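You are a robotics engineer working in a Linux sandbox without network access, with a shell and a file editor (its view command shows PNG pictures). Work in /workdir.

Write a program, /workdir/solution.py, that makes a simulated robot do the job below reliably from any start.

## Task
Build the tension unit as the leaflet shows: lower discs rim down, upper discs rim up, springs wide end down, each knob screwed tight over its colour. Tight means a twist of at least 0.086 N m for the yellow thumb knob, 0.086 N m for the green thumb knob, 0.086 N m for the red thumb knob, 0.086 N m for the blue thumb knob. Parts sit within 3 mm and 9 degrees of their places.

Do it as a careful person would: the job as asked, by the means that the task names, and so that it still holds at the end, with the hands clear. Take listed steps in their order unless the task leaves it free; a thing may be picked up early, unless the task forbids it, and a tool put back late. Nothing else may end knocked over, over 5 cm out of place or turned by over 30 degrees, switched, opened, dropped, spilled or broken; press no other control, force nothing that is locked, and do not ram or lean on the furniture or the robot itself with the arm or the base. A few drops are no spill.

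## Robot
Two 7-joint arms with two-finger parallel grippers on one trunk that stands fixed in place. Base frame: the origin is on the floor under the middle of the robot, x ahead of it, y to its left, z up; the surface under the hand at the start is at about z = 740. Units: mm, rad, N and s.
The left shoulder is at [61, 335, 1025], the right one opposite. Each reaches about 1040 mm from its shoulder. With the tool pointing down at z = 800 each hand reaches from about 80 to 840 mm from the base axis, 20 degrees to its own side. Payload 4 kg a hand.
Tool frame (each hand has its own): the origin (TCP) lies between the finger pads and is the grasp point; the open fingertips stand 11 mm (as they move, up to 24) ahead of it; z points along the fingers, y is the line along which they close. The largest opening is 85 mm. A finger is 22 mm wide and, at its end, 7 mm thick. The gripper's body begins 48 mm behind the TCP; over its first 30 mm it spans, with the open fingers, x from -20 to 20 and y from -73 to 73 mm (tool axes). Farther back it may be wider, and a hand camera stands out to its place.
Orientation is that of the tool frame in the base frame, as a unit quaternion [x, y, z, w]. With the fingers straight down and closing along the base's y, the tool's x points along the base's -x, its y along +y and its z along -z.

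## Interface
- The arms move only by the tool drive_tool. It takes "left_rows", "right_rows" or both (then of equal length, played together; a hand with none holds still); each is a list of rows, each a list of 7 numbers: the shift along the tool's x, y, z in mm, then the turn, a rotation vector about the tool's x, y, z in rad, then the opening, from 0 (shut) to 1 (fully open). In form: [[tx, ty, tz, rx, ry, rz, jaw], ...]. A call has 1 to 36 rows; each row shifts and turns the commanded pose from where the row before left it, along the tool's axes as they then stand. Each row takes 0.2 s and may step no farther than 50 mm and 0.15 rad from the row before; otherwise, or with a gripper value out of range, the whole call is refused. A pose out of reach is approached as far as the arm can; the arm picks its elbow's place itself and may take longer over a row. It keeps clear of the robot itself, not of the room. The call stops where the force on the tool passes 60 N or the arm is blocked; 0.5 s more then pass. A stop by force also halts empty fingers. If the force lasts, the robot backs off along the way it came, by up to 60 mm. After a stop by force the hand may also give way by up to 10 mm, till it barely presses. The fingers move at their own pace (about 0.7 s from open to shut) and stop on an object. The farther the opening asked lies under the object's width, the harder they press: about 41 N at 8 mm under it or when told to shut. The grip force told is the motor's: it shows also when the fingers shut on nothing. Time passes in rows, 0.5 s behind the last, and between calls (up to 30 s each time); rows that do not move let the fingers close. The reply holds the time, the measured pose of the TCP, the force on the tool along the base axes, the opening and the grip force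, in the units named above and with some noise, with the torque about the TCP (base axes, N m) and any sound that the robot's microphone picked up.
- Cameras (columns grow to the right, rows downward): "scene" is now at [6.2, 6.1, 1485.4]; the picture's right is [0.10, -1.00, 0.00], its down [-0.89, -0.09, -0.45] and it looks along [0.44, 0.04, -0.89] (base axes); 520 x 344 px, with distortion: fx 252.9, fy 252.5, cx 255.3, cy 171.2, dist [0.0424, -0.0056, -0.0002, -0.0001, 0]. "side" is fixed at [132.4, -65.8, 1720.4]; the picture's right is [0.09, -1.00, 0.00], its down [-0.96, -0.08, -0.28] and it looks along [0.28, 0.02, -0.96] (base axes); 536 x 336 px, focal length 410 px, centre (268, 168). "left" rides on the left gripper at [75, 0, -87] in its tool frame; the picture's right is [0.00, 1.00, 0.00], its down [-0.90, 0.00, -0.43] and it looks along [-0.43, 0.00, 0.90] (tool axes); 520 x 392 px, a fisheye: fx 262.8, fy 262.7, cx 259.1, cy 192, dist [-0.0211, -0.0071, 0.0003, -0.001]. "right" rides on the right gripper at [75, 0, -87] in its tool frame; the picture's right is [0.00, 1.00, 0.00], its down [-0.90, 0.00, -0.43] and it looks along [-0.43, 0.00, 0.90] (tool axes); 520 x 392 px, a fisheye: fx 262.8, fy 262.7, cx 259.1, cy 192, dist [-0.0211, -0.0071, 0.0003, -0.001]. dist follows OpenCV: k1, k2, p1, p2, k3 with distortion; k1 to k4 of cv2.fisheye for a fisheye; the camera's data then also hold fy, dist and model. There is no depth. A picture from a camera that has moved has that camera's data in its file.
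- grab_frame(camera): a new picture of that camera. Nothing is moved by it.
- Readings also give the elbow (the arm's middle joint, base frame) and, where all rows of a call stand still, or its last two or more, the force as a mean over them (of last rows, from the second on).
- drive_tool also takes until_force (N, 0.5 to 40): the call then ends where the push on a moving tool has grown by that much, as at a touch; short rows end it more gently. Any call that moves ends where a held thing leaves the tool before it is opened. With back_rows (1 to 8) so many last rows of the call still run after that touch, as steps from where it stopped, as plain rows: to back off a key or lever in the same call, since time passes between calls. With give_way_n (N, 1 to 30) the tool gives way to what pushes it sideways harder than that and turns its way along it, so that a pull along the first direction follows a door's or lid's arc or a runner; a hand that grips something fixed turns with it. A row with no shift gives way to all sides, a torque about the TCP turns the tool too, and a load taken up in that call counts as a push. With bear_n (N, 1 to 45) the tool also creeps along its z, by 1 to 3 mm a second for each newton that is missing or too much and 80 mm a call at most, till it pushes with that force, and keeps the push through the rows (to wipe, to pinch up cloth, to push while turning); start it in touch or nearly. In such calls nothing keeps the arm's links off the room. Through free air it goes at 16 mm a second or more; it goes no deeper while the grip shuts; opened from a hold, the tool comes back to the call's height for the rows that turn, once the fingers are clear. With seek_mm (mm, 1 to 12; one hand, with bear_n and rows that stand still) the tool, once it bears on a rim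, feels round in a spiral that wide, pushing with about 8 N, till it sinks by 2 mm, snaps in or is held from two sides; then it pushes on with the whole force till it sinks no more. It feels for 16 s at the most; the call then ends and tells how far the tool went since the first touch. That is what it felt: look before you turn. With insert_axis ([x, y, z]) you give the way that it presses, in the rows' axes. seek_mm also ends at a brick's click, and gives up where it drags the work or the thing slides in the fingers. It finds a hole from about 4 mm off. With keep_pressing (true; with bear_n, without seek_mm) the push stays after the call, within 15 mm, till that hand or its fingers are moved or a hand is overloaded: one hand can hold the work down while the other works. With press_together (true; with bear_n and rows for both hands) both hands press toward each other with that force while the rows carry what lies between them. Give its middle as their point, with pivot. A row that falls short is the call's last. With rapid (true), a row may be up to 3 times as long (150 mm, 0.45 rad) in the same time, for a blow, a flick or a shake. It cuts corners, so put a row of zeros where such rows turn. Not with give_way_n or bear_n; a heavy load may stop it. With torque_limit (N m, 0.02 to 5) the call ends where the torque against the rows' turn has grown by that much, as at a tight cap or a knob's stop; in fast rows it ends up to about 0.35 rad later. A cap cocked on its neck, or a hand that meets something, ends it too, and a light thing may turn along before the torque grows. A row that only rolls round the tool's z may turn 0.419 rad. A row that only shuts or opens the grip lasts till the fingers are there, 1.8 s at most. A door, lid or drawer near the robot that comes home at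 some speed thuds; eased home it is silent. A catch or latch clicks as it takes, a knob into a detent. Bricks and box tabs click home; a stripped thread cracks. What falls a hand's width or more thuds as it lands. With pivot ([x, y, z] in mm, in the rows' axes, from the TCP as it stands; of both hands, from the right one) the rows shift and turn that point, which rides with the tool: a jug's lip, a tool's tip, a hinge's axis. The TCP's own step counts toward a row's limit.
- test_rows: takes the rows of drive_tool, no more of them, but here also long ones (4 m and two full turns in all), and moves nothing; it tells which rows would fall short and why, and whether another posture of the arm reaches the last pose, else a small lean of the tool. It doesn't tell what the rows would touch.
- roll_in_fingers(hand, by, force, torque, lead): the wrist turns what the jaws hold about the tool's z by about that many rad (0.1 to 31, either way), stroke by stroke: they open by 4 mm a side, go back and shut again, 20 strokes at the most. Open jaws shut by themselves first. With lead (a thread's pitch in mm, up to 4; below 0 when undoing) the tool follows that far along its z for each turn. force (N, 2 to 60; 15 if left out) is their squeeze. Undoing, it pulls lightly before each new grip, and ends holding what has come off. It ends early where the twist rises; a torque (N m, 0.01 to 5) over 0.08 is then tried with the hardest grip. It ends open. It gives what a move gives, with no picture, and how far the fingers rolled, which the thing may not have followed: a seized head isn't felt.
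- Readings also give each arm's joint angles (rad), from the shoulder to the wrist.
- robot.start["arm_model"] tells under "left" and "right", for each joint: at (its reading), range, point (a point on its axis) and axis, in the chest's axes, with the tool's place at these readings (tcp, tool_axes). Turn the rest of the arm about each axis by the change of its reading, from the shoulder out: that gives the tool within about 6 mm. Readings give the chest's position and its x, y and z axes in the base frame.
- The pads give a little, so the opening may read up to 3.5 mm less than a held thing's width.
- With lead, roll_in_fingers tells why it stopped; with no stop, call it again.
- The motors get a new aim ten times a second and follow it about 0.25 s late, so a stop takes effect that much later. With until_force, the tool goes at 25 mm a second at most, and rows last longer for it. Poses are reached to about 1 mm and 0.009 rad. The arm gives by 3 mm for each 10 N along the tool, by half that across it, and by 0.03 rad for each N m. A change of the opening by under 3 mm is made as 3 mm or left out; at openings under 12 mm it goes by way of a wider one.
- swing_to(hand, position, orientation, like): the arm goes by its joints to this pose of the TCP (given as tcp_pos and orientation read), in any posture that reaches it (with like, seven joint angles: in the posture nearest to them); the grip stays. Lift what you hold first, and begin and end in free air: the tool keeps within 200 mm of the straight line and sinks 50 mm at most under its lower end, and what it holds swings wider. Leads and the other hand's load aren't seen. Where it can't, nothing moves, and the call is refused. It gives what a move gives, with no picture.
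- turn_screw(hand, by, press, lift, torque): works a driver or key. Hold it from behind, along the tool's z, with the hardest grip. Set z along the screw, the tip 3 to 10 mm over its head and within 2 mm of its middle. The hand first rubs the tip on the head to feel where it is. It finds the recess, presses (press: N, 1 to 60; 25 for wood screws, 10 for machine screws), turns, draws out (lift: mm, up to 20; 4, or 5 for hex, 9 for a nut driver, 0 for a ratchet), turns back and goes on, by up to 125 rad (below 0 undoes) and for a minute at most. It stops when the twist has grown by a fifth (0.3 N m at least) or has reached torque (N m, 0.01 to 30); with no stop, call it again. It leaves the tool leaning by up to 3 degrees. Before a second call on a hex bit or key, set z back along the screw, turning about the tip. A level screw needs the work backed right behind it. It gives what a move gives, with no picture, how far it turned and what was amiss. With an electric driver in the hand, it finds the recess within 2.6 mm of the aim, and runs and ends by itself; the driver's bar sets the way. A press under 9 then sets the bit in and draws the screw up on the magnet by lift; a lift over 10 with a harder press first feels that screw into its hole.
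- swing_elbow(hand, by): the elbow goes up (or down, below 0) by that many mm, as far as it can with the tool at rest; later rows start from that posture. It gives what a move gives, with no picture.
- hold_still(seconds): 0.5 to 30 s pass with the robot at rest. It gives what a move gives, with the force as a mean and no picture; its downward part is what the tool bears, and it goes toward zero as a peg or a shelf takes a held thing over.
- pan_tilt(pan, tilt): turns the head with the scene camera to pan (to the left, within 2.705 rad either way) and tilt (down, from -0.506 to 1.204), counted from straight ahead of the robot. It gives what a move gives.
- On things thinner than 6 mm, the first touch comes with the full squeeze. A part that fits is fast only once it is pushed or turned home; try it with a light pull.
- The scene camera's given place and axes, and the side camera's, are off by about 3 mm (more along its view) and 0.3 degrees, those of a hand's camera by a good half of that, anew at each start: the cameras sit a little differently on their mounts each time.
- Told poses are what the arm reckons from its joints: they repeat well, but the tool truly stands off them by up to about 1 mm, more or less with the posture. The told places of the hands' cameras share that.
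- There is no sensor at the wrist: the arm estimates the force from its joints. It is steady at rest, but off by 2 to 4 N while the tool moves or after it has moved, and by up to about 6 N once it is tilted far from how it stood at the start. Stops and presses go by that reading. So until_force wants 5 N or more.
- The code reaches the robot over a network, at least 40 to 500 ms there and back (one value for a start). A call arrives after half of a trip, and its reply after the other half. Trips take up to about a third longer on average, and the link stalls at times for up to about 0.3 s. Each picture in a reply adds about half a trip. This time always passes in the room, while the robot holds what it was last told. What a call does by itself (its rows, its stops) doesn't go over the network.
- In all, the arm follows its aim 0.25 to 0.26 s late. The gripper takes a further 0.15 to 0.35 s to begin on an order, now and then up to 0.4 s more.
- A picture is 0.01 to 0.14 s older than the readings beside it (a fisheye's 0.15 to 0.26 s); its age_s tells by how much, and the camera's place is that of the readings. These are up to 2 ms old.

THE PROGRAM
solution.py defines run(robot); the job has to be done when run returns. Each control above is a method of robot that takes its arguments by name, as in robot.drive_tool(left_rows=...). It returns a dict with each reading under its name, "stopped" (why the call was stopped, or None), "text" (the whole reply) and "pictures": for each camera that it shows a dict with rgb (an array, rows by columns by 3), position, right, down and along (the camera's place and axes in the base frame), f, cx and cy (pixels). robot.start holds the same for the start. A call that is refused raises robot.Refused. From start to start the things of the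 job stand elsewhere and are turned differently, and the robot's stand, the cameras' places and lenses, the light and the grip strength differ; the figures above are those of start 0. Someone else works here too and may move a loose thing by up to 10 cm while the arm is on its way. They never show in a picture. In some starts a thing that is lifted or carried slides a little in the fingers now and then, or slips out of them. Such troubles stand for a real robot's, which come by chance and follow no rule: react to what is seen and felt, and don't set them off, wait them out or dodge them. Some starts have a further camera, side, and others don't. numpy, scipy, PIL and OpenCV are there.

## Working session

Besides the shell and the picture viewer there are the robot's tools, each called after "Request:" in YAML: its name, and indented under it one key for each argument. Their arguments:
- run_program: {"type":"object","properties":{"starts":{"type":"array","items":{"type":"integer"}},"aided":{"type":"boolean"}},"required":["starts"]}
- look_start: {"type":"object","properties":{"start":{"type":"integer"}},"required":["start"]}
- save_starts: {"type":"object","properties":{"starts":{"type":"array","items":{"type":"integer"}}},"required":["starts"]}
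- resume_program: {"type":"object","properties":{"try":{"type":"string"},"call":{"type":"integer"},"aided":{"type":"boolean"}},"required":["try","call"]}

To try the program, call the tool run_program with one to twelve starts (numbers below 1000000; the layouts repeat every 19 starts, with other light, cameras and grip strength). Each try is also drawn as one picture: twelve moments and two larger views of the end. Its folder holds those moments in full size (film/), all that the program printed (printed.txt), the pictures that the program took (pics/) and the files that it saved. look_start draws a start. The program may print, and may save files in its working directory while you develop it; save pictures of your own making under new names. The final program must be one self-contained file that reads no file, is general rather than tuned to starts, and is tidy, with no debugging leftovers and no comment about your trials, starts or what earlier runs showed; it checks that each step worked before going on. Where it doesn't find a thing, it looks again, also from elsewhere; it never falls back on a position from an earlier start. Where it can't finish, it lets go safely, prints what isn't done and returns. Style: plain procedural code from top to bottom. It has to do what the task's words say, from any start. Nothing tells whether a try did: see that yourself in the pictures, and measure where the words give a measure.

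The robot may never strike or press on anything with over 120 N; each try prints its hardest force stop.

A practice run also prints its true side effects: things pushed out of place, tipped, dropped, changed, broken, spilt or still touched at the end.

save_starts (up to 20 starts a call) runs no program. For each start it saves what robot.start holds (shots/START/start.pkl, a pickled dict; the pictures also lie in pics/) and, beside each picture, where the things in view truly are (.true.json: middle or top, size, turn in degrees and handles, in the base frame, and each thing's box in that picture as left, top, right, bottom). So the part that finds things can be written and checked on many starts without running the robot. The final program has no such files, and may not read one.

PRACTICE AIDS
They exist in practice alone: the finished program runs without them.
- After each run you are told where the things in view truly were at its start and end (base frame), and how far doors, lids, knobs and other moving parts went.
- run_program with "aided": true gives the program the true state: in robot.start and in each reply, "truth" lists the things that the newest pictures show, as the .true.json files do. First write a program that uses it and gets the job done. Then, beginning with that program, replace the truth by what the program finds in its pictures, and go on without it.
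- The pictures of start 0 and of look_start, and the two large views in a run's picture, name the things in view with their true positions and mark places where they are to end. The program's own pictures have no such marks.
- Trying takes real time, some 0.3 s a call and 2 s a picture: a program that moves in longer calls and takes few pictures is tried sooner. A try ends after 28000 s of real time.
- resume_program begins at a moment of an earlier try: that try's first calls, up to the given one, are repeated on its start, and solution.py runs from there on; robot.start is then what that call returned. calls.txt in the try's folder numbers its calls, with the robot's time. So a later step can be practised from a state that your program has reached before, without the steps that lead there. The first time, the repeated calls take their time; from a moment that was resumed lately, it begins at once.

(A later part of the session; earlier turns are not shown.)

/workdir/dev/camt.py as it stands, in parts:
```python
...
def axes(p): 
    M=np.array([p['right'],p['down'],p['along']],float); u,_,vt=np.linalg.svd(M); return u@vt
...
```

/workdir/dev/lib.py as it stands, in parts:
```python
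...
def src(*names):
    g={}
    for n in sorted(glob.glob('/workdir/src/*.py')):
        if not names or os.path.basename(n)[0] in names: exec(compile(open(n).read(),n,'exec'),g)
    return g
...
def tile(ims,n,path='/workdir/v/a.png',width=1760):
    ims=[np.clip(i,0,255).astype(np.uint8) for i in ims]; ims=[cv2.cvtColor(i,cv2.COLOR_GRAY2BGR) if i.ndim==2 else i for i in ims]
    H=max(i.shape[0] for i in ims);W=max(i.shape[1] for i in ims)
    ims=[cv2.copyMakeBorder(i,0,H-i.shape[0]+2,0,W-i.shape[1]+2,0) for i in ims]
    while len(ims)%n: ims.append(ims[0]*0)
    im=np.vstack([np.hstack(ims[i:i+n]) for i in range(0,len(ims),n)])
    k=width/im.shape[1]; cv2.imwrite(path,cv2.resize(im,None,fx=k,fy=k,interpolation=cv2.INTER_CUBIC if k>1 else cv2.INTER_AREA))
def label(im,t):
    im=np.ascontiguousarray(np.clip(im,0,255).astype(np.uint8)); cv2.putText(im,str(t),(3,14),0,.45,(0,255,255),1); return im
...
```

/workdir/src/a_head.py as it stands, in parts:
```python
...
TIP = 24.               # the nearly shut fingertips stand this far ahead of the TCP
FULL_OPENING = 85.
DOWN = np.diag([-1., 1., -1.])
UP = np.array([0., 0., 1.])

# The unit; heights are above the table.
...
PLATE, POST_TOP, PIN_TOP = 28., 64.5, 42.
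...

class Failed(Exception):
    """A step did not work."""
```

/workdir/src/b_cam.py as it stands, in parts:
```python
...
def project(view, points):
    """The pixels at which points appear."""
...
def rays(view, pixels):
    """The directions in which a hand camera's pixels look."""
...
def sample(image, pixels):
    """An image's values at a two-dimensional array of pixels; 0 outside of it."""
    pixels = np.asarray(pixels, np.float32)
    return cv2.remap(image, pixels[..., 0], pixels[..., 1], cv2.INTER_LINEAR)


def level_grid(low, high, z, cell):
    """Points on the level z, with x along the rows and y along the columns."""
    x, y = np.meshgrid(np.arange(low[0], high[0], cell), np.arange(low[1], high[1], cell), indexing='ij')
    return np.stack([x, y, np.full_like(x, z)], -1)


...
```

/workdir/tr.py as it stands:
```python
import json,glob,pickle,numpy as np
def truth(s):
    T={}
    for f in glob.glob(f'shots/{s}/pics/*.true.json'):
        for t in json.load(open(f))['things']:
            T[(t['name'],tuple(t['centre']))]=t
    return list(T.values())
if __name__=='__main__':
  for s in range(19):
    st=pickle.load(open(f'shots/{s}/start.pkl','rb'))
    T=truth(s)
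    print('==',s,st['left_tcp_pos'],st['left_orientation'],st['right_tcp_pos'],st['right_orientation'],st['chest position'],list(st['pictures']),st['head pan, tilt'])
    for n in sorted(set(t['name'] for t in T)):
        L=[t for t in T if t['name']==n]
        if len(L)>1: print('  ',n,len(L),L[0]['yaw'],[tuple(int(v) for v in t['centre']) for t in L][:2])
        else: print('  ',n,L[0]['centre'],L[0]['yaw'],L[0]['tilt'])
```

View /workdir/start0/pics/000_scene.png

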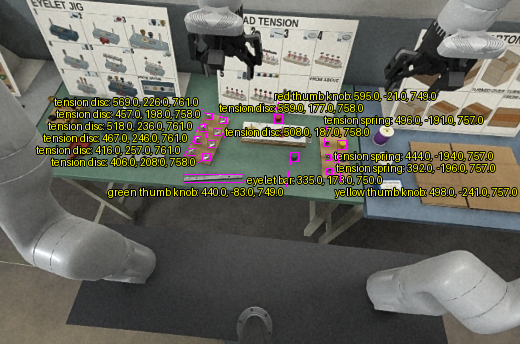

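```bash
cd /workdir && cat > dev/t15.py <<'E'
from lib import *
D=pickle.load(open('/workdir/dev/d014.pkl','rb'))
for s in D:
    L,b=D[s]
    print(s,b,[(e['tag'][0],e['hand'][0]) for e,v in L])
L,b=D[4]
tile([label(v.rgb[...,::-1],i) for i,(e,v) in enumerate(L) if e['tag'] in('survey',)]+[label(v.rgb[...,::-1],i) for i,(e,v) in enumerate(L) if e['tag'] in('cal',)][:5],4,width=2000)
E
cd dev && python t15.py; cd ..; python tr.py | head -150
```

```text
4 {'left': array([515.78,  90.79, 767.87,   0.  ]), 'right': array([517.1 ,  90.16, 767.53,  -0.  ])} [('c', 'l'), ('c', 'l'), ('c', 'l'), ('c', 'l'), ('c', 'l'), ('s', 'l'), ('s', 'l'), ('s', 'l'), ('s', 'l'), ('c', 'l'), ('c', 'l'), ('c', 'l'), ('c', 'l'), ('c', 'l'), ('c', 'l'), ('c', 'l'), ('c', 'l'), ('c', 'l'), ('c', 'l'), ('c', 'r'), ('c', 'r'), ('c', 'r'), ('c', 'r'), ('c', 'r'), ('s', 'r'), ('s', 'r'), ('s', 'r'), ('c', 'r'), ('c', 'r'), ('c', 'r'), ('c', 'r'), ('c', 'r'), ('c', 'r'), ('c', 'r'), ('c', 'r'), ('c', 'r'), ('c', 'r')]
7 {'left': array([565.75,  39.64, 767.76,   0.  ]), 'right': array([567.25,  40.35, 767.78,   0.  ])} [('c', 'l'), ('c', 'l'), ('c', 'l'), ('c', 'l'), ('c', 'l'), ('s', 'l'), ('s', 'l'), ('s', 'l'), ('s', 'l'), ('c', 'l'), ('c', 'l'), ('c', 'l'), ('c', 'l'), ('c', 'l'), ('c', 'l'), ('c', 'l'), ('c', 'l'), ('c', 'l'), ('c', 'l'), ('c', 'r'), ('c', 'r'), ('c', 'r'), ('c', 'r'), ('c', 'r'), ('s', 'r'), ('s', 'r'), ('s', 'r'), ('c', 'r'), ('c', 'r'), ('c', 'r'), ('c', 'r'), ('c', 'r'), ('c', 'r'), ('c', 'r'), ('c', 'r'), ('c', 'r'), ('c', 'r')]
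8 {'left': array([716.64,  89.37, 769.  ,   0.  ]), 'right': array([716.11,  89.51, 767.76,   0.  ])} [('c', 'l'), ('c', 'l'), ('c', 'l'), ('c', 'l'), ('c', 'l'), ('s', 'l'), ('s', 'l'), ('s', 'l'), ('s', 'l'), ('c', 'l'), ('c', 'l'), ('c', 'l'), ('c', 'l'), ('c', 'l'), ('c', 'l'), ('c', 'l'), ('c', 'l'), ('c', 'l'), ('c', 'l'), ('c', 'r'), ('c', 'r'), ('c', 'r'), ('c', 'r'), ('c', 'r'), ('s', 'r'), ('s', 'r'), ('s', 'r'), ('c', 'r'), ('c', 'r'), ('c', 'r'), ('c', 'r'), ('c', 'r'), ('c', 'r'), ('c', 'r'), ('c', 'r'), ('c', 'r'), ('c', 'r'), ('c', 'r'), ('c', 'r')]
11 {'left': array([465.64, 140.42, 768.65,  -0.  ]), 'right': array([467.24, 140.85, 767.43,  -0.  ])} [('c', 'l'), ('c', 'l'), ('c', 'l'), ('c', 'l'), ('c', 'l'), ('s', 'l'), ('s', 'l'), ('s', 'l'), ('s', 'l'), ('c', 'l'), ('c', 'l'), ('c', 'l'), ('c', 'l'), ('c', 'l'), ('c', 'l'), ('c', 'l'), ('c', 'l'), ('c', 'l'), ('c', 'l'), ('c', 'r'), ('c', 'r'), ('c', 'r'), ('c', 'r'), ('c', 'r'), ('s', 'r'), ('s', 'r'), ('s', 'r'), ('c', 'r'), ('c', 'r'), ('c', 'r'), ('c', 'r'), ('c', 'r'), ('c', 'r'), ('c', 'r'), ('c', 'r'), ('c', 'r'), ('c', 'r')]
== 0 [446.7, 108.2, 1076.7] [0.0, 1.0, 0.0, 0.0] [455.7, -296.9, 1055.1] [0.0, 1.0, 0.0, 0.001] [-0.2, -0.1, 1024.7] ['scene', 'right', 'left', 'side'] [0.098, 1.108]
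   eyelet bar [335.0, 173.0, 750.0] -81.0 0
   green thumb knob [440.0, -83.0, 749.0] -175.0 0
   red thumb knob [595.0, -21.0, 749.0] -179.0 0
   tension disc 8 78.0 [(406, 208, 758), (416, 257, 761)]
   tension spring 4 -87.0 [(392, -196, 757), (444, -194, 757)]
   yellow thumb knob [498.0, -241.0, 757.0] -87.0 0
== 1 [435.3, 148.4, 1052.2] [0.0, 1.0, 0.0, 0.0] [447.9, -308.2, 1068.6] [0.0, 1.0, 0.001, 0.0] [0.1, 0.1, 1024.7] ['scene', 'right', 'left', 'side'] [0.113, 1.009]
   eyelet bar [405.0, 143.0, 750.0] 116.0 0
   green thumb knob [352.0, -3.0, 749.0] -86.0 0
   red thumb knob [634.0, -160.0, 749.0] -130.0 0
   tension disc 8 87.0 [(396, 307, 758), (399, 357, 761)]
   tension spring 4 -91.0 [(406, -114, 757), (458, -115, 757)]
   yellow thumb knob [508.0, -166.0, 757.0] -91.0 0
== 2 [530.1, 119.2, 1018.5] [0.0, 1.0, 0.0, 0.0] [517.9, -382.8, 1013.6] [-0.001, 1.0, 0.0, 0.002] [0.2, -0.0, 1024.7] ['scene', 'right', 'left', 'side'] [0.311, 1.0]
   eyelet bar [334.0, 74.0, 750.0] 95.0 0
   green thumb knob [300.0, -67.0, 749.0] 98.0 0
   red thumb knob [534.0, -54.0, 749.0] -70.0 0
   tension disc 8 102.0 [(365, 249, 758), (355, 298, 761)]
   tension spring 4 -89.0 [(336, -149, 757), (388, -148, 757)]
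   yellow thumb knob [449.0, -189.0, 757.0] -130.0 0
== 3 [491.6, 415.8, 1084.4] [-0.001, 1.0, 0.0, 0.0] [375.3, -29.8, 1062.3] [0.0, 1.0, 0.0, 0.0] [-0.0, -0.0, 1024.7] ['scene', 'right', 'left', 'side'] [0.372, 0.937]
   eyelet bar [463.0, 543.0, 750.0] 177.0 0
   green thumb knob [423.0, 131.0, 749.0] -167.0 0
   red thumb knob [683.0, -13.0, 749.0] 131.0 0
   tension disc 8 95.0 [(462, 404, 758), (457, 454, 761)]
   tension spring 4 -91.0 [(453, 43, 757), (505, 43, 757)]
   yellow thumb knob [556.0, -8.0, 757.0] -91.0 0
== 4 [449.2, 98.2, 1047.4] [0.0, 1.0, 0.0, 0.0] [474.9, -264.7, 1067.1] [0.0, 1.0, 0.0, 0.0] [-0.0, 0.1, 1025.0] ['scene', 'right', 'left', 'side'] [0.384, 1.026]
   eyelet bar [410.0, 131.0, 750.0] -70.0 0
   green thumb knob [367.0, -33.0, 749.0] -175.0 0
   red thumb knob [599.0, -156.0, 749.0] 44.0 0
   tension disc 8 96.0 [(397, 290, 758), (392, 339, 761)]
   tension spring 4 99.0 [(346, -92, 746), (431, -102, 757)]
   yellow thumb knob [479.0, -156.0, 757.0] -95.0 0
== 5 [433.9, 153.8, 1104.6] [-0.001, 1.0, 0.001, 0.0] [478.4, -258.3, 1060.2] [-0.002, 1.0, 0.001, 0.002] [0.1, -0.2, 1024.9] ['scene', 'right', 'left', 'side'] [0.503, 1.11]
   eyelet bar [296.0, 278.0, 750.0] -89.0 0
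   green thumb knob [277.0, -119.0, 749.0] -109.0 0
   red thumb knob [613.0, -155.0, 749.0] 172.0 0
   tension disc 8 90.0 [(349, 270, 758), (349, 320, 761)]
   tension spring 4 -90.0 [(344, -111, 757), (396, -111, 757)]
   yellow thumb knob [447.0, -161.0, 757.0] -90.0 0
== 6 [463.9, 283.4, 1072.0] [-0.001, 1.0, 0.0, 0.001] [509.6, -188.3, 1040.1] [0.0, 1.0, 0.0, 0.0] [0.1, -0.0, 1024.9] ['scene', 'right', 'left', 'side'] [0.67, 0.983]
   eyelet bar [342.0, 168.0, 750.0] -107.0 0
   green thumb knob [274.0, 258.0, 749.0] -20.0 0
   red thumb knob [676.0, 2.0, 749.0] -81.0 0
   tension disc 8 105.0 [(314, 388, 758), (302, 436, 761)]
   tension spring 4 -89.0 [(329, -5, 757), (381, -4, 757)]
   yellow thumb knob [416.0, 119.0, 749.0] -108.0 0
== 7 [429.8, 164.1, 1083.5] [0.0, 1.0, 0.0, 0.0] [517.3, -353.9, 1024.1] [0.0, 1.0, 0.0, 0.001] [0.1, 0.1, 1024.8] ['scene', 'right', 'left', 'side'] [0.086, 0.981]
   eyelet bar [381.0, 238.0, 750.0] -83.0 0
   green thumb knob [458.0, -56.0, 749.0] 164.0 0
   red thumb knob [618.0, -223.0, 753.0] -94.0 23
   tension disc 8 77.0 [(450, 265, 758), (462, 313, 761)]
   tension spring 4 -94.0 [(466, -130, 757), (518, -134, 757)]
   yellow thumb knob [566.0, -187.0, 757.0] -94.0 0
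== 8 [510.5, 185.8, 1007.3] [0.0, 1.0, 0.0, 0.0] [477.5, -259.3, 1005.1] [0.0, 1.0, 0.001, -0.001] [-0.2, -0.1, 1024.8] ['scene', 'right', 'left', 'side'] [0.447, 0.799]
   eyelet bar [571.0, 65.0, 750.0] -78.0 0
   green thumb knob [545.0, -137.0, 749.0] 127.0 0
   red thumb knob [786.0, -48.0, 749.0] -131.0 0
   tension disc 8 69.0 [(562, 327, 758), (580, 374, 761)]
   tension spring 4 -93.0 [(606, -99, 757), (658, -102, 757)]
   yellow thumb knob [637.0, 63.0, 749.0] -19.0 0
== 9 [530.5, 256.7, 1003.3] [0.0, 1.0, 0.0, 0.0] [432.8, -153.4, 1090.0] [-0.001, 1.0, 0.0, 0.001] [-0.1, -0.3, 1024.8] ['scene', 'right', 'left', 'side'] [0.269, 1.101]
   eyelet bar [538.0, 216.0, 750.0] -92.0 0
   green thumb knob [323.0, 90.0, 749.0] 53.0 0
   red thumb knob [600.0, -68.0, 749.0] -6.0 0
   tension disc 8 80.0 [(334, 416, 758), (342, 465, 761)]
   tension spring 4 -91.0 [(325, -8, 757), (377, -9, 757)]
   yellow thumb knob [428.0, -59.0, 757.0] -91.0 0
== 10 [471.4, 270.9, 1084.1] [0.0, 1.0, 0.0, 0.0] [500.6, -212.2, 1038.0] [0.0, 1.0, 0.0, 0.0] [-0.1, -0.1, 1024.8] ['scene', 'right', 'left', 'side'] [0.443, 1.107]
   eyelet bar [336.0, 352.0, 750.0] 78.0 0
   green thumb knob [344.0, -106.0, 749.0] 76.0 0
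   red thumb knob [595.0, -21.0, 749.0] -169.0 0
   tension disc 8 94.0 [(404, 357, 758), (400, 406, 761)]
   tension spring 4 110.0 [(378, -36, 757), (451, -40, 757)]
   yellow thumb knob [439.0, 4.0, 749.0] -148.0 0
== 11 [496.0, 222.4, 1054.9] [0.0, 1.0, 0.0, 0.0] [491.2, -233.0, 1046.2] [0.0, 1.0, 0.0, 0.001] [0.0, -0.0, 1024.7] ['scene', 'right', 'left', 'side'] [0.159, 1.117]
   eyelet bar [365.0, 124.0, 750.0] 116.0 0
   green thumb knob [276.0, 27.0, 749.0] 177.0 0
   red thumb knob [611.0, -98.0, 749.0] -131.0 0
   tension disc 8 116.0 [(369, 294, 758), (347, 339, 761)]
   tension spring 4 -91.0 [(350, -31, 757), (402, -33, 757)]
   yellow thumb knob [453.0, -113.0, 754.0] -75.0 27
== 12 [521.0, 153.7, 1015.7] [0.001, 1.0, 0.0, -0.001] [517.2, -354.2, 1009.8] [-0.002, 1.0, -0.001, 0.0] [0.0, 0.2, 1024.9] ['scene', 'right', 'left', 'side'] [0.105, 1.004]
   eyelet bar [340.0, 320.0, 750.0] 91.0 0
   green thumb knob [318.0, -121.0, 749.0] 127.0 0
   red thumb knob [682.0, -213.0, 749.0] -153.0 0
   tension disc 8 98.0 [(404, 239, 758), (398, 289, 761)]
   tension spring 4 -100.0 [(395, -120, 757), (446, -129, 757)]
   yellow thumb knob [488.0, -176.0, 757.0] 28.0 0
== 13 [501.2, 210.1, 1031.4] [0.0, 1.0, -0.001, 0.0] [416.8, -195.1, 1078.9] [0.001, 1.0, 0.0, 0.0] [0.1, -0.1, 1024.7] ['scene', 'right', 'left', 'side'] [0.496, 0.972]
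   eyelet bar [411.0, 106.0, 750.0] 92.0 0
   green thumb knob [357.0, -14.0, 749.0] -180.0 0
   red thumb knob [592.0, 10.0, 749.0] 38.0 0
   tension disc 8 82.0 [(404, 289, 758), (411, 339, 761)]
   tension spring 4 -105.0 [(426, -59, 757), (476, -73, 757)]
   yellow thumb knob [514.0, -134.0, 757.0] -105.0 0
== 14 [515.8, 170.0, 1026.9] [-0.001, 1.0, 0.0, 0.0] [494.8, -224.2, 1003.8] [-0.001, 1.0, 0.0, 0.0] [0.1, 0.1, 1024.9] ['scene', 'right', 'left', 'side'] [0.241, 1.08]
   eyelet bar [370.0, 120.0, 750.0] -66.0 0
   green thumb knob [276.0, 54.0, 749.0] -143.0 0
   red thumb knob [609.0, -112.0, 749.0] 108.0 0
   tension disc 8 107.0 [(334, 300, 758), (320, 348, 761)]
   tension spring 4 -94.0 [(334, -45, 757), (385, -49, 757)]
   yellow thumb knob [435.0, -118.0, 757.0] 52.0 0
== 15 [504.1, 389.4, 1071.6] [0.001, 1.0, 0.0, 0.001] [536.6, -83.5, 1018.2] [0.0, 1.0, 0.0, 0.0] [-0.1, -0.0, 1024.9] ['scene', 'right', 'left', 'side'] [0.302, 0.997]
   eyelet bar [337.0, 379.0, 750.0] -88.0 0
   green thumb knob [355.0, 165.0, 749.0] 93.0 0
   red thumb knob [523.0, -57.0, 757.0] -100.0 0
   tension disc 8 105.0 [(406, 355, 758), (393, 403, 761)]
   tension spring 4 -99.0 [(373, 30, 757), (424, 22, 757)]
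   yellow thumb knob [468.0, -36.0, 757.0] -99.0 0
== 16 [411.4, 205.1, 1111.4] [0.0, 1.0, 0.0, 0.0] [440.3, -133.2, 1051.9] [0.0, 1.0, -0.001, -0.001] [0.1, 0.0, 1024.8] ['scene', 'right', 'left', 'side'] [0.394, 1.033]
   eyelet bar [351.0, 206.0, 750.0] 114.0 0
   green thumb knob [303.0, 77.0, 749.0] 132.0 0
   red thumb knob [535.0, 68.0, 749.0] -20.0 0
   tension disc 8 99.0 [(367, 398, 758), (358, 447, 761)]
   tension spring 4 -87.0 [(360, -3, 757), (412, 0, 757)]
   yellow thumb knob [467.0, -48.0, 757.0] -87.0 0
== 17 [434.6, 149.5, 1064.5] [0.0, 1.0, -0.001, -0.001] [436.8, -144.5, 1094.8] [0.001, 1.0, 0.0, 0.002] [-0.0, -0.2, 1024.8] ['scene', 'right', 'left', 'side'] [0.271, 1.002]
   eyelet bar [410.0, 174.0, 750.0] 86.0 0
   green thumb knob [362.0, 120.0, 749.0] -29.0 0
   red thumb knob [642.0, -126.0, 749.0] 166.0 0
   tension disc 8 71.0 [(353, 379, 758), (369, 426, 761)]
   tension spring 4 -91.0 [(392, -46, 757), (444, -47, 757)]
   yellow thumb knob [495.0, -98.0, 757.0] -91.0 0
== 18 [438.2, 137.6, 1070.7] [0.001, 1.0, 0.0, 0.0] [404.4, -219.1, 1106.1] [0.001, 1.0, -0.001, 0.001] [-0.1, 0.2, 1024.8] ['scene', 'right', 'left', 'side'] [0.36, 1.007]
   eyelet bar [387.0, 80.0, 750.0] 100.0 0
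   green thumb knob [343.0, -169.0, 749.0] -146.0 0
   red thumb knob [646.0, -112.0, 749.0] -88.0 0
   tension disc 8 98.0 [(368, 279, 758), (361, 329, 761)]
   tension spring 4 -90.0 [(399, -90, 757), (451, -90, 757)]
   yellow thumb knob [503.0, -140.0, 757.0] -90.0 0
```

View /workdir/v/a.png

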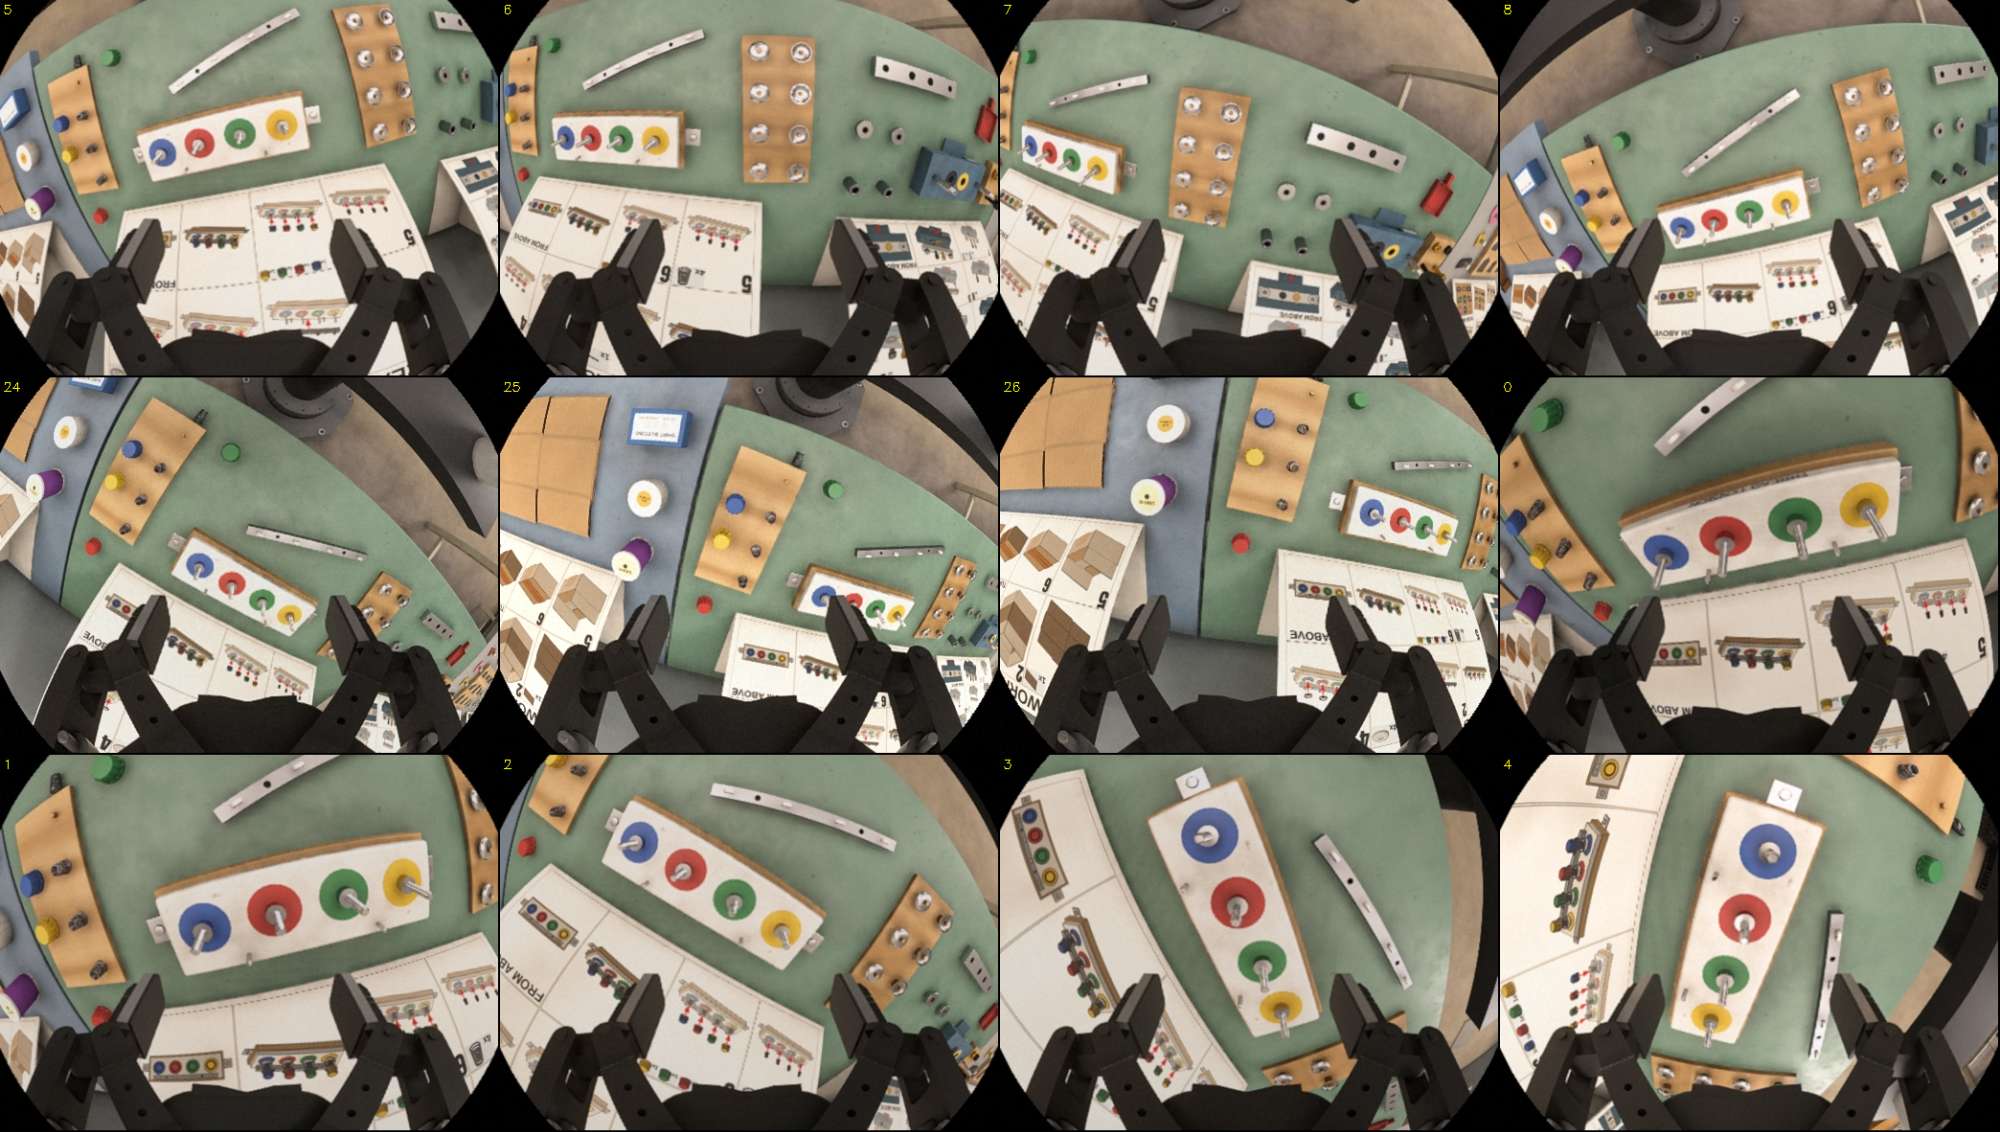

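```bash
cd /workdir/dev && cat > t16.py <<'E'
from lib import *
g=src()
D=pickle.load(open('/workdir/dev/d014.pkl','rb'))
ims=[]
for s in D:
    L,b=D[s]
    for i,(e,v) in enumerate(L):
        if e['tag']=='close' and 'bar' not in e['thing']['name']:
            c=g['project'](v,e['thing']['centre']).astype(int)
            im=cv2.getRectSubPix(v.rgb[...,::-1].copy(),(76,76),(float(c[0]),float(c[1])))
            ims.append(label(cv2.resize(im,None,fx=2,fy=2,interpolation=cv2.INTER_CUBIC),f'{s}:{i}'))
tile(ims,12,width=1900)
E
python t16.py
```

```text
(no output)
```

View /workdir/v/a.png

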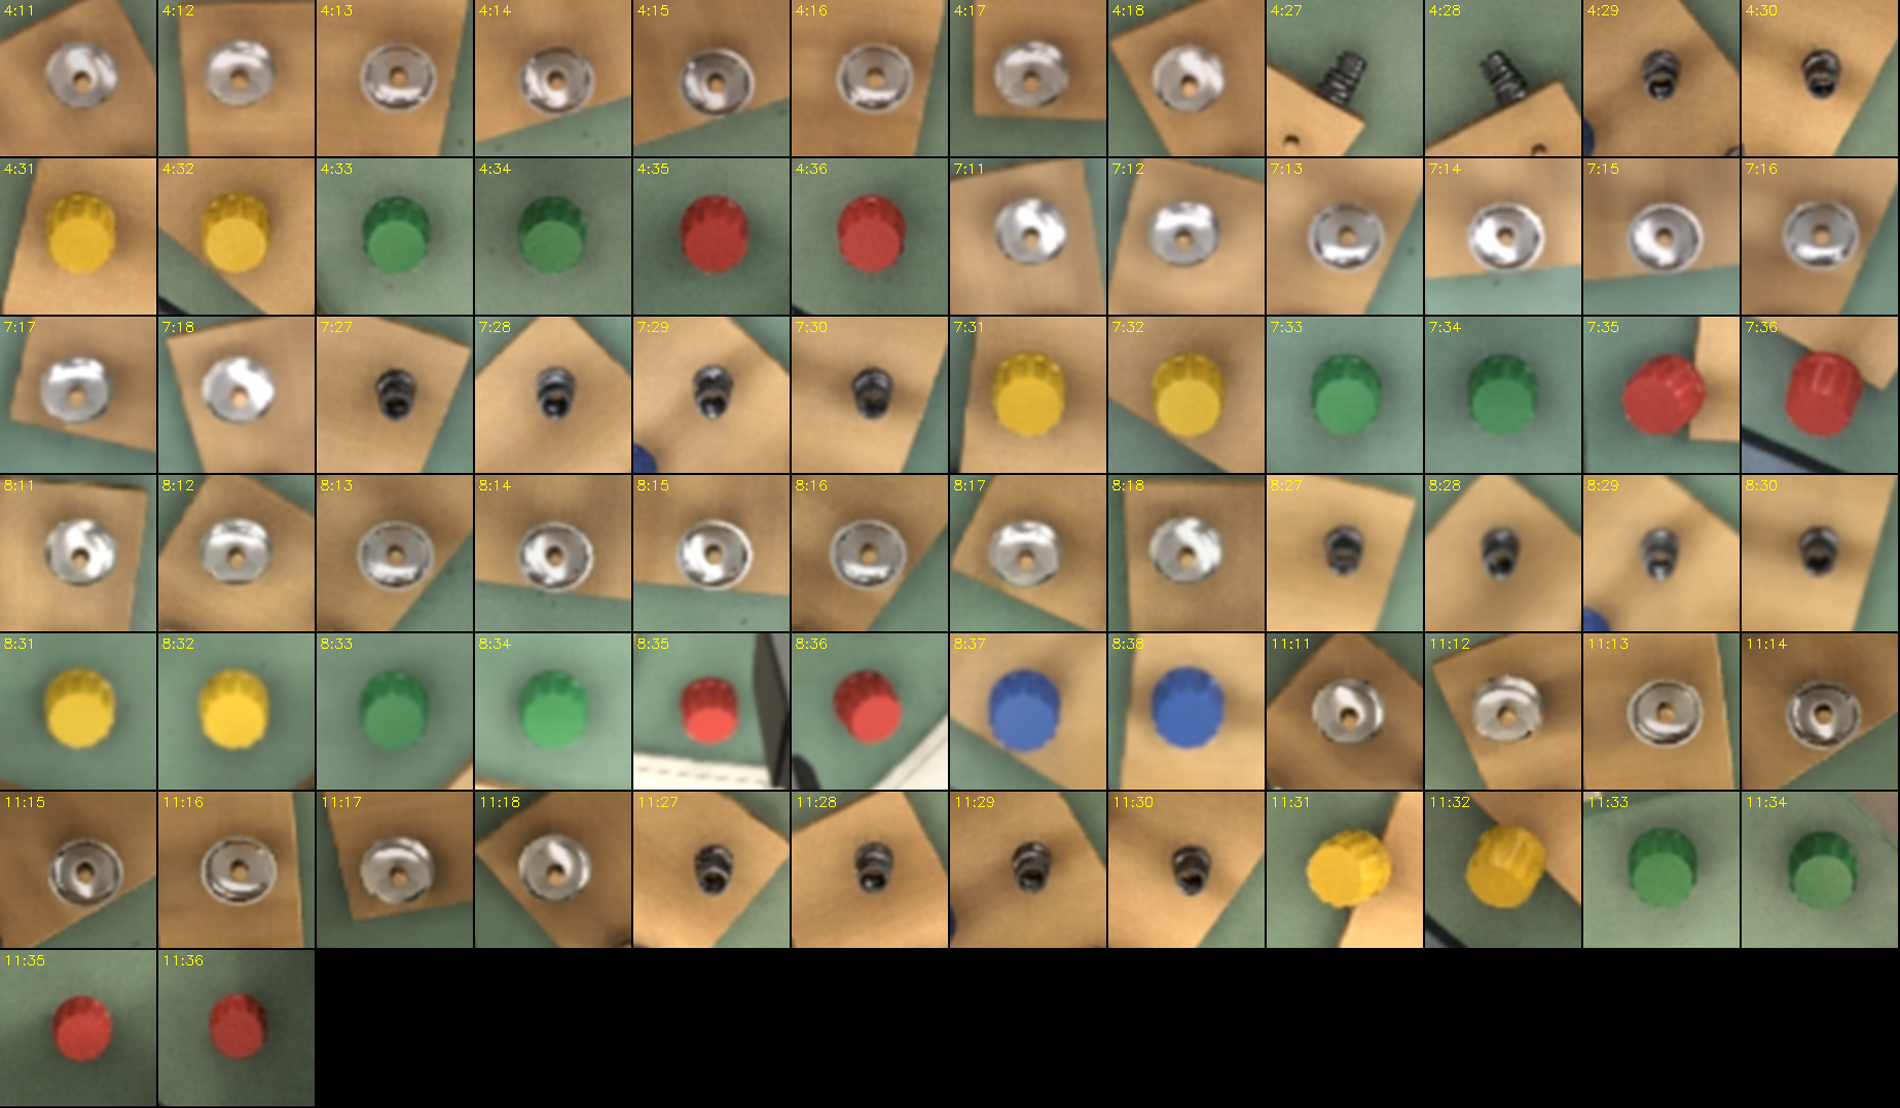

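```bash
cd /workdir && cat > src/e_colour.py <<'E'
# ---------------------------------------------------------------- colours

def chroma(rgb):
    """Red and blue against green, on a scale that does not depend on the exposure."""
    logs = np.log(rgb + 4)
    return logs[..., ::2] - logs[..., 1:2]


def colour_cast(views, base):
    """How far a camera shows the bare table before the base from its usual hue."""
    strip = level_grid(base[:2] - [190, 150], base[:2] + [-60, 150], base[2] - PLATE, 4)
    hues = np.concatenate([chroma(sample(view.rgb, project(view, strip))).reshape(-1, 2) for view in views])
    return np.median(hues[hues[:, 0] < -.02], 0) - HUES['table']


def past_fingers(view, width):
    """The pixels of a hand camera that show neither the gripper nor the rim of the lens."""
    pixels = np.moveaxis(np.indices(view.rgb.shape[1::-1]), 0, -1).swapaxes(0, 1)
    local = rays(view, pixels) @ view.axes.T
    direction = local @ CAMERA_AXES
    x, y, _ = np.moveaxis(CAMERA + direction * ((TIP - CAMERA[2]) / np.maximum(direction[..., 2:], .01)), -1, 0)
    return ((x > 14) | ((abs(y) < width / 2 - 2) & (x > -45))) & (local[..., 2] > .47)


def classify(view, cast, width):
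    """Adds maps of how much each pixel looks like each material."""
    rgb = cv2.GaussianBlur(view.rgb, (0, 0), .6)
    hue = chroma(rgb) - cast
    gaps = np.array([np.linalg.norm(hue - usual, axis=-1) for usual in HUES.values()], np.float32)
    shares = np.exp((gaps.min(0) - gaps) / .04)
    seen = past_fingers(view, width).astype(np.float32)
    maps = dict(zip(HUES, seen * shares / shares.sum(0)))
    light = rgb.mean(-1)
    around = cv2.medianBlur(np.where(seen, light, 128).astype(np.uint8), 61) + 1
    maps['dark'] = seen * np.clip(2.2 - 2.7 * light / around, 0, 1) * (1 - sum(maps[name] for name in KNOBS))
    maps['floor'] = (maps['table'] + maps['wood']) * (1 - maps['dark'])
    view.maps = {**maps, 'seen': seen, 'light': light}
    return view
E
python - <<'E'
import re
p='/workdir/src/a_head.py'
s=open(p).read()
s=s.replace("FULL_OPENING = 85.\n","FULL_OPENING = 85.\nCAMERA = np.array([75., 0., -87.])\nCAMERA_AXES = np.array([[0., 1., 0.], [-.9, 0., -.43], [-.43, 0., .9]])\n")
s=s.replace("\n\nclass Failed","""
KNOBS = ('yellow', 'green', 'red', 'blue')
HUES = {'table': (-.155, -.1), 'wood': (.21, -.34), 'metal': (.02, 0.), 'yellow': (.18, -1.05),
        'green': (-.52, -.39), 'red': (.88, -.06), 'blue': (-.27, .45)}


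class Failed""")
open(p,'w').write(s)
E
cd dev && cat > t17.py <<'E'
from lib import *
g=src()
D=pickle.load(open('/workdir/dev/d014.pkl','rb'))
ims=[]
def paint(v):
    m=v.maps; col={'table':(60,110,60),'wood':(80,140,200),'metal':(255,255,255),'yellow':(0,255,255),'green':(0,255,0),'red':(0,0,255),'blue':(255,0,0)}
    im=sum(m[k][...,None]*np.array(c) for k,c in col.items())
    return im*(1-m['dark'][...,None])+m['dark'][...,None]*np.array([255,0,255])
for s in D:
    L,b=D[s]
    cast={h:g['colour_cast']([v for e,v in L if e['hand']==h and e['tag']=='survey'],b[h]) for h in b}
    print(s,cast)
    for i in (5,14,25,29):
        e,v=L[i]; t=time.time(); g['classify'](v,cast[e['hand']],e['jaw']); print(time.time()-t)
        ims.append(label(paint(v),f'{s}:{i}'))
tile(ims,4,width=2000)
E
python t17.py
```

```text
4 {'left': array([ 0.07, -0.06]), 'right': array([ 0.05, -0.07])}
0.13094043731689453
0.08511734008789062
0.08210039138793945
0.08535885810852051
7 {'left': array([0., 0.]), 'right': array([ 0., -0.])}
0.0782477855682373
0.07292675971984863
0.08088207244873047
0.08031058311462402
8 {'left': array([ 0.01, -0.05]), 'right': array([ 0.01, -0.04])}
0.08610916137695312
0.07997798919677734
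0.07478690147399902
0.08099985122680664
11 {'left': array([ 0.05, -0.11]), 'right': array([ 0.06, -0.11])}
0.0820627212524414
0.0838308334350586
0.07259917259216309
0.07034039497375488
```

View /workdir/v/a.png

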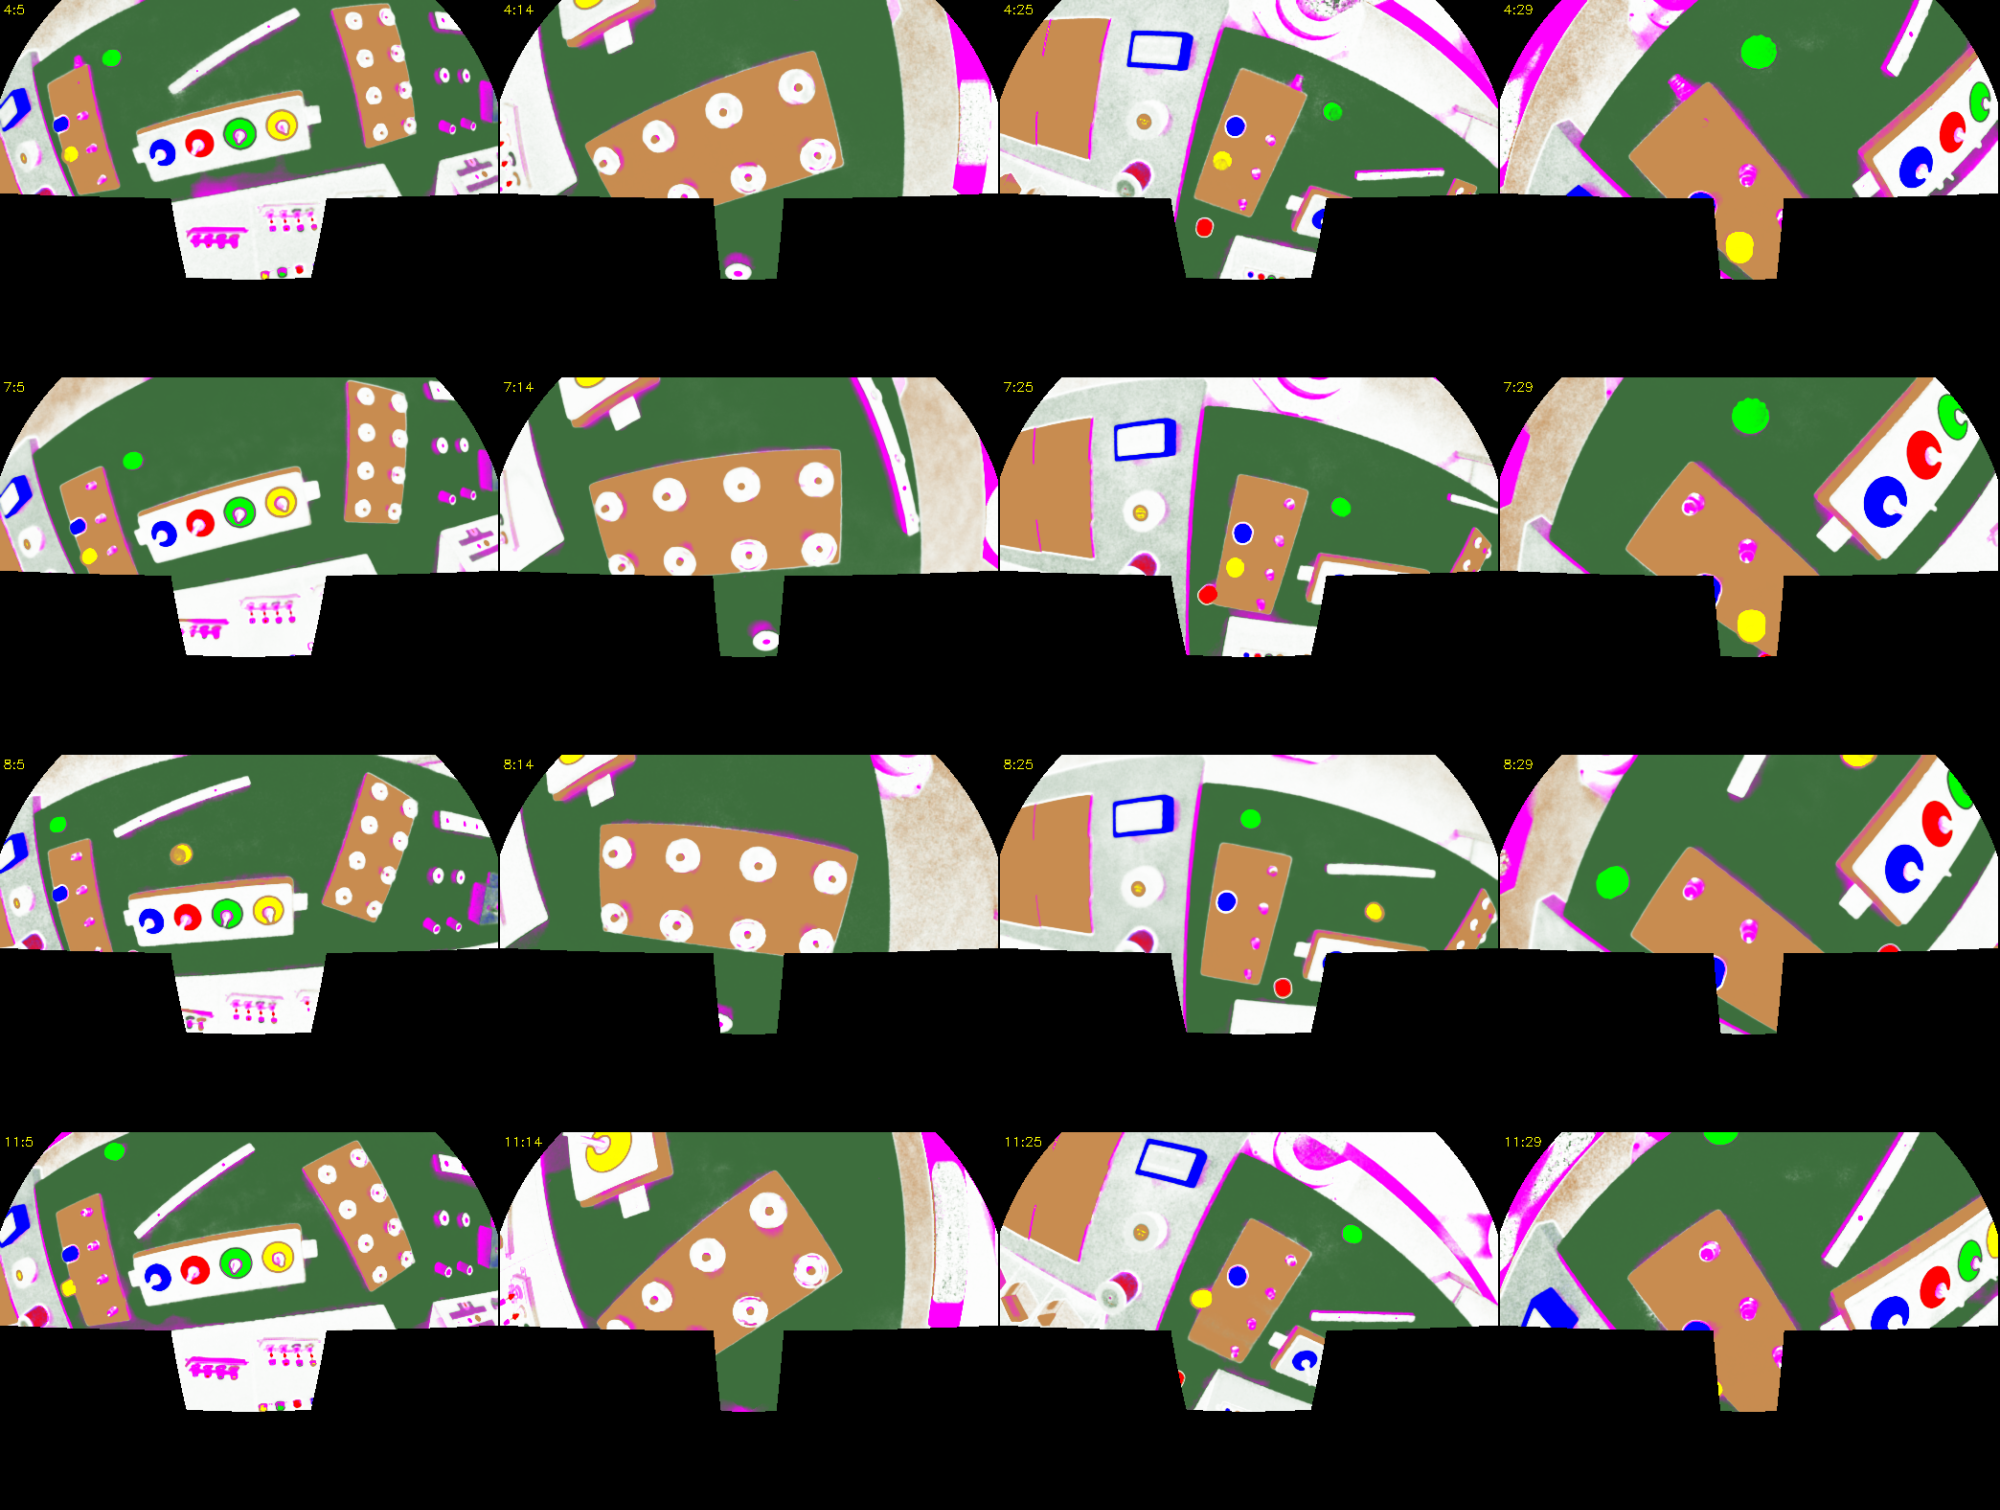

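```bash
cd /workdir && python - <<'E'
p='/workdir/src/e_colour.py'
s=open(p).read()
a=s.index("    light = rgb.mean(-1)")
s=s[:a]+"""    view.maps = {**maps, 'floor': maps['table'] + maps['wood'], 'seen': seen, 'light': rgb.mean(-1)}
    return view
"""
open(p,'w').write(s)
E
cd dev && cat > t18.py <<'E'
from lib import *
sys.path.insert(0,'/workdir'); os.chdir('/workdir')
from tr import truth
g=src()
D=pickle.load(open('/workdir/dev/d014.pkl','rb'))
for s in D:
    L,b=D[s]
    cast={h:g['colour_cast']([v for e,v in L if e['hand']==h and e['tag']=='survey'],b[h]) for h in b}
    for t in truth(s):
        if 'knob' not in t['name']: continue
        out=[]
        for e,v in L:
            p=g['project'](v,np.array(t['centre'])+[0,0,9]).astype(int)
            if 20<p[0]<500 and 10<p[1]<200 and np.linalg.norm(v.origin[:2]-t['centre'][:2])<200:
                rgb=v.rgb[p[1]-2:p[1]+3,p[0]-2:p[0]+3].mean((0,1)); out.append(np.r_[g['chroma'](rgb)-cast[e['hand']],rgb.max()/100])
        print(s,t['name'],*out)
E
python t18.py
```

```text
4 yellow thumb knob [ 0.08 -0.75  2.32] [ 0.08 -0.72  2.47] [ 0.09 -0.65  2.32] [ 0.18 -1.14  2.25] [ 0.16 -0.93  2.27] [ 0.1  -0.65  2.28] [ 0.04 -0.52  2.33]
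4 green thumb knob [-0.49 -0.37  1.29] [-0.42 -0.32  1.46] [-0.63 -0.44  1.55] [-0.38 -0.3   1.63] [-0.5  -0.37  1.46] [-0.39 -0.3   1.72] [-0.45 -0.36  1.31] [-0.34 -0.27  1.74] [-0.41 -0.31  1.62] [-0.53 -0.41  1.33] [-0.39 -0.32  1.35] [-0.4  -0.31  1.63] [-0.49 -0.37  1.6 ] [-0.53 -0.41  1.41] [-0.47 -0.38  1.28]
4 red thumb knob [ 0.88 -0.08  2.  ] [ 0.95 -0.08  1.66] [ 0.87 -0.06  1.81]
7 yellow thumb knob [ 0.08 -0.79  2.54] [ 0.21 -1.13  2.22] [ 0.19 -0.95  2.19] [ 0.11 -0.76  2.55] [ 0.16 -0.82  2.49]
7 green thumb knob [-0.41 -0.3   1.65] [-0.44 -0.31  1.93] [-0.62 -0.44  1.49] [-0.42 -0.3   1.75] [-0.45 -0.33  1.78] [-0.47 -0.34  1.63] [-0.46 -0.33  1.64] [-0.41 -0.3   1.72] [-0.43 -0.31  1.89] [-0.52 -0.38  1.49] [-0.41 -0.3   1.69] [-0.41 -0.3   1.74] [-0.41 -0.3   1.66] [-0.45 -0.32  1.67] [-0.56 -0.41  1.53] [-0.59 -0.43  1.39]
7 red thumb knob [ 0.9  -0.06  1.95] [ 0.93 -0.09  1.77] [ 0.95 -0.09  1.74]
8 yellow thumb knob [ 0.13 -0.76  2.4 ] [ 0.15 -0.8   2.33] [ 0.09 -0.68  2.54] [ 0.16 -0.92  2.37] [ 0.16 -0.94  2.45] [ 0.12 -0.67  2.44] [ 0.1  -0.84  2.54] [ 0.1  -0.81  2.55] [ 0.17 -1.03  2.34] [ 0.13 -0.79  2.55] [ 0.15 -1.02  2.55] [ 0.07 -0.82  2.55] [-0.   -0.73  2.54] [ 0.13 -0.87  2.36] [ 0.13 -0.89  2.51] [ 0.17 -1.02  2.37] [ 0.18 -1.05  2.5 ] [ 0.12 -0.91  2.34] [ 0.   -0.73  2.55]
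8 green thumb knob [-0.49 -0.36  1.56] [-0.45 -0.34  1.68] [-0.38 -0.29  1.94] [-0.46 -0.33  1.66] [-0.5  -0.36  1.79] [-0.45 -0.34  1.69] [-0.43 -0.33  1.47] [-0.47 -0.34  1.65] [-0.52 -0.37  1.54] [-0.51 -0.37  1.43] [-0.58 -0.43  1.74] [-0.44 -0.34  1.64] [-0.51 -0.36  1.63] [-0.48 -0.35  1.8 ]
8 red thumb knob [ 0.94 -0.1   2.22] [ 0.91 -0.1   2.03] [ 0.92 -0.1   2.21]
11 yellow thumb knob [ 0.1  -1.01  2.54] [ 0.18 -1.04  2.4 ] [ 0.19 -1.22  2.46] [ 0.2  -1.04  2.41] [ 0.22 -1.21  2.01] [ 0.21 -1.22  1.9 ]
11 green thumb knob [-0.4  -0.31  1.32] [-0.49 -0.37  1.25] [-0.52 -0.4   1.37] [-0.44 -0.34  1.71] [-0.44 -0.34  1.59] [-0.4  -0.32  1.53] [-0.54 -0.39  1.63] [-0.48 -0.36  1.85] [-0.5  -0.39  1.41] [-0.38 -0.32  1.36]
11 red thumb knob [ 0.91 -0.08  1.85] [ 0.87 -0.06  1.59]
```

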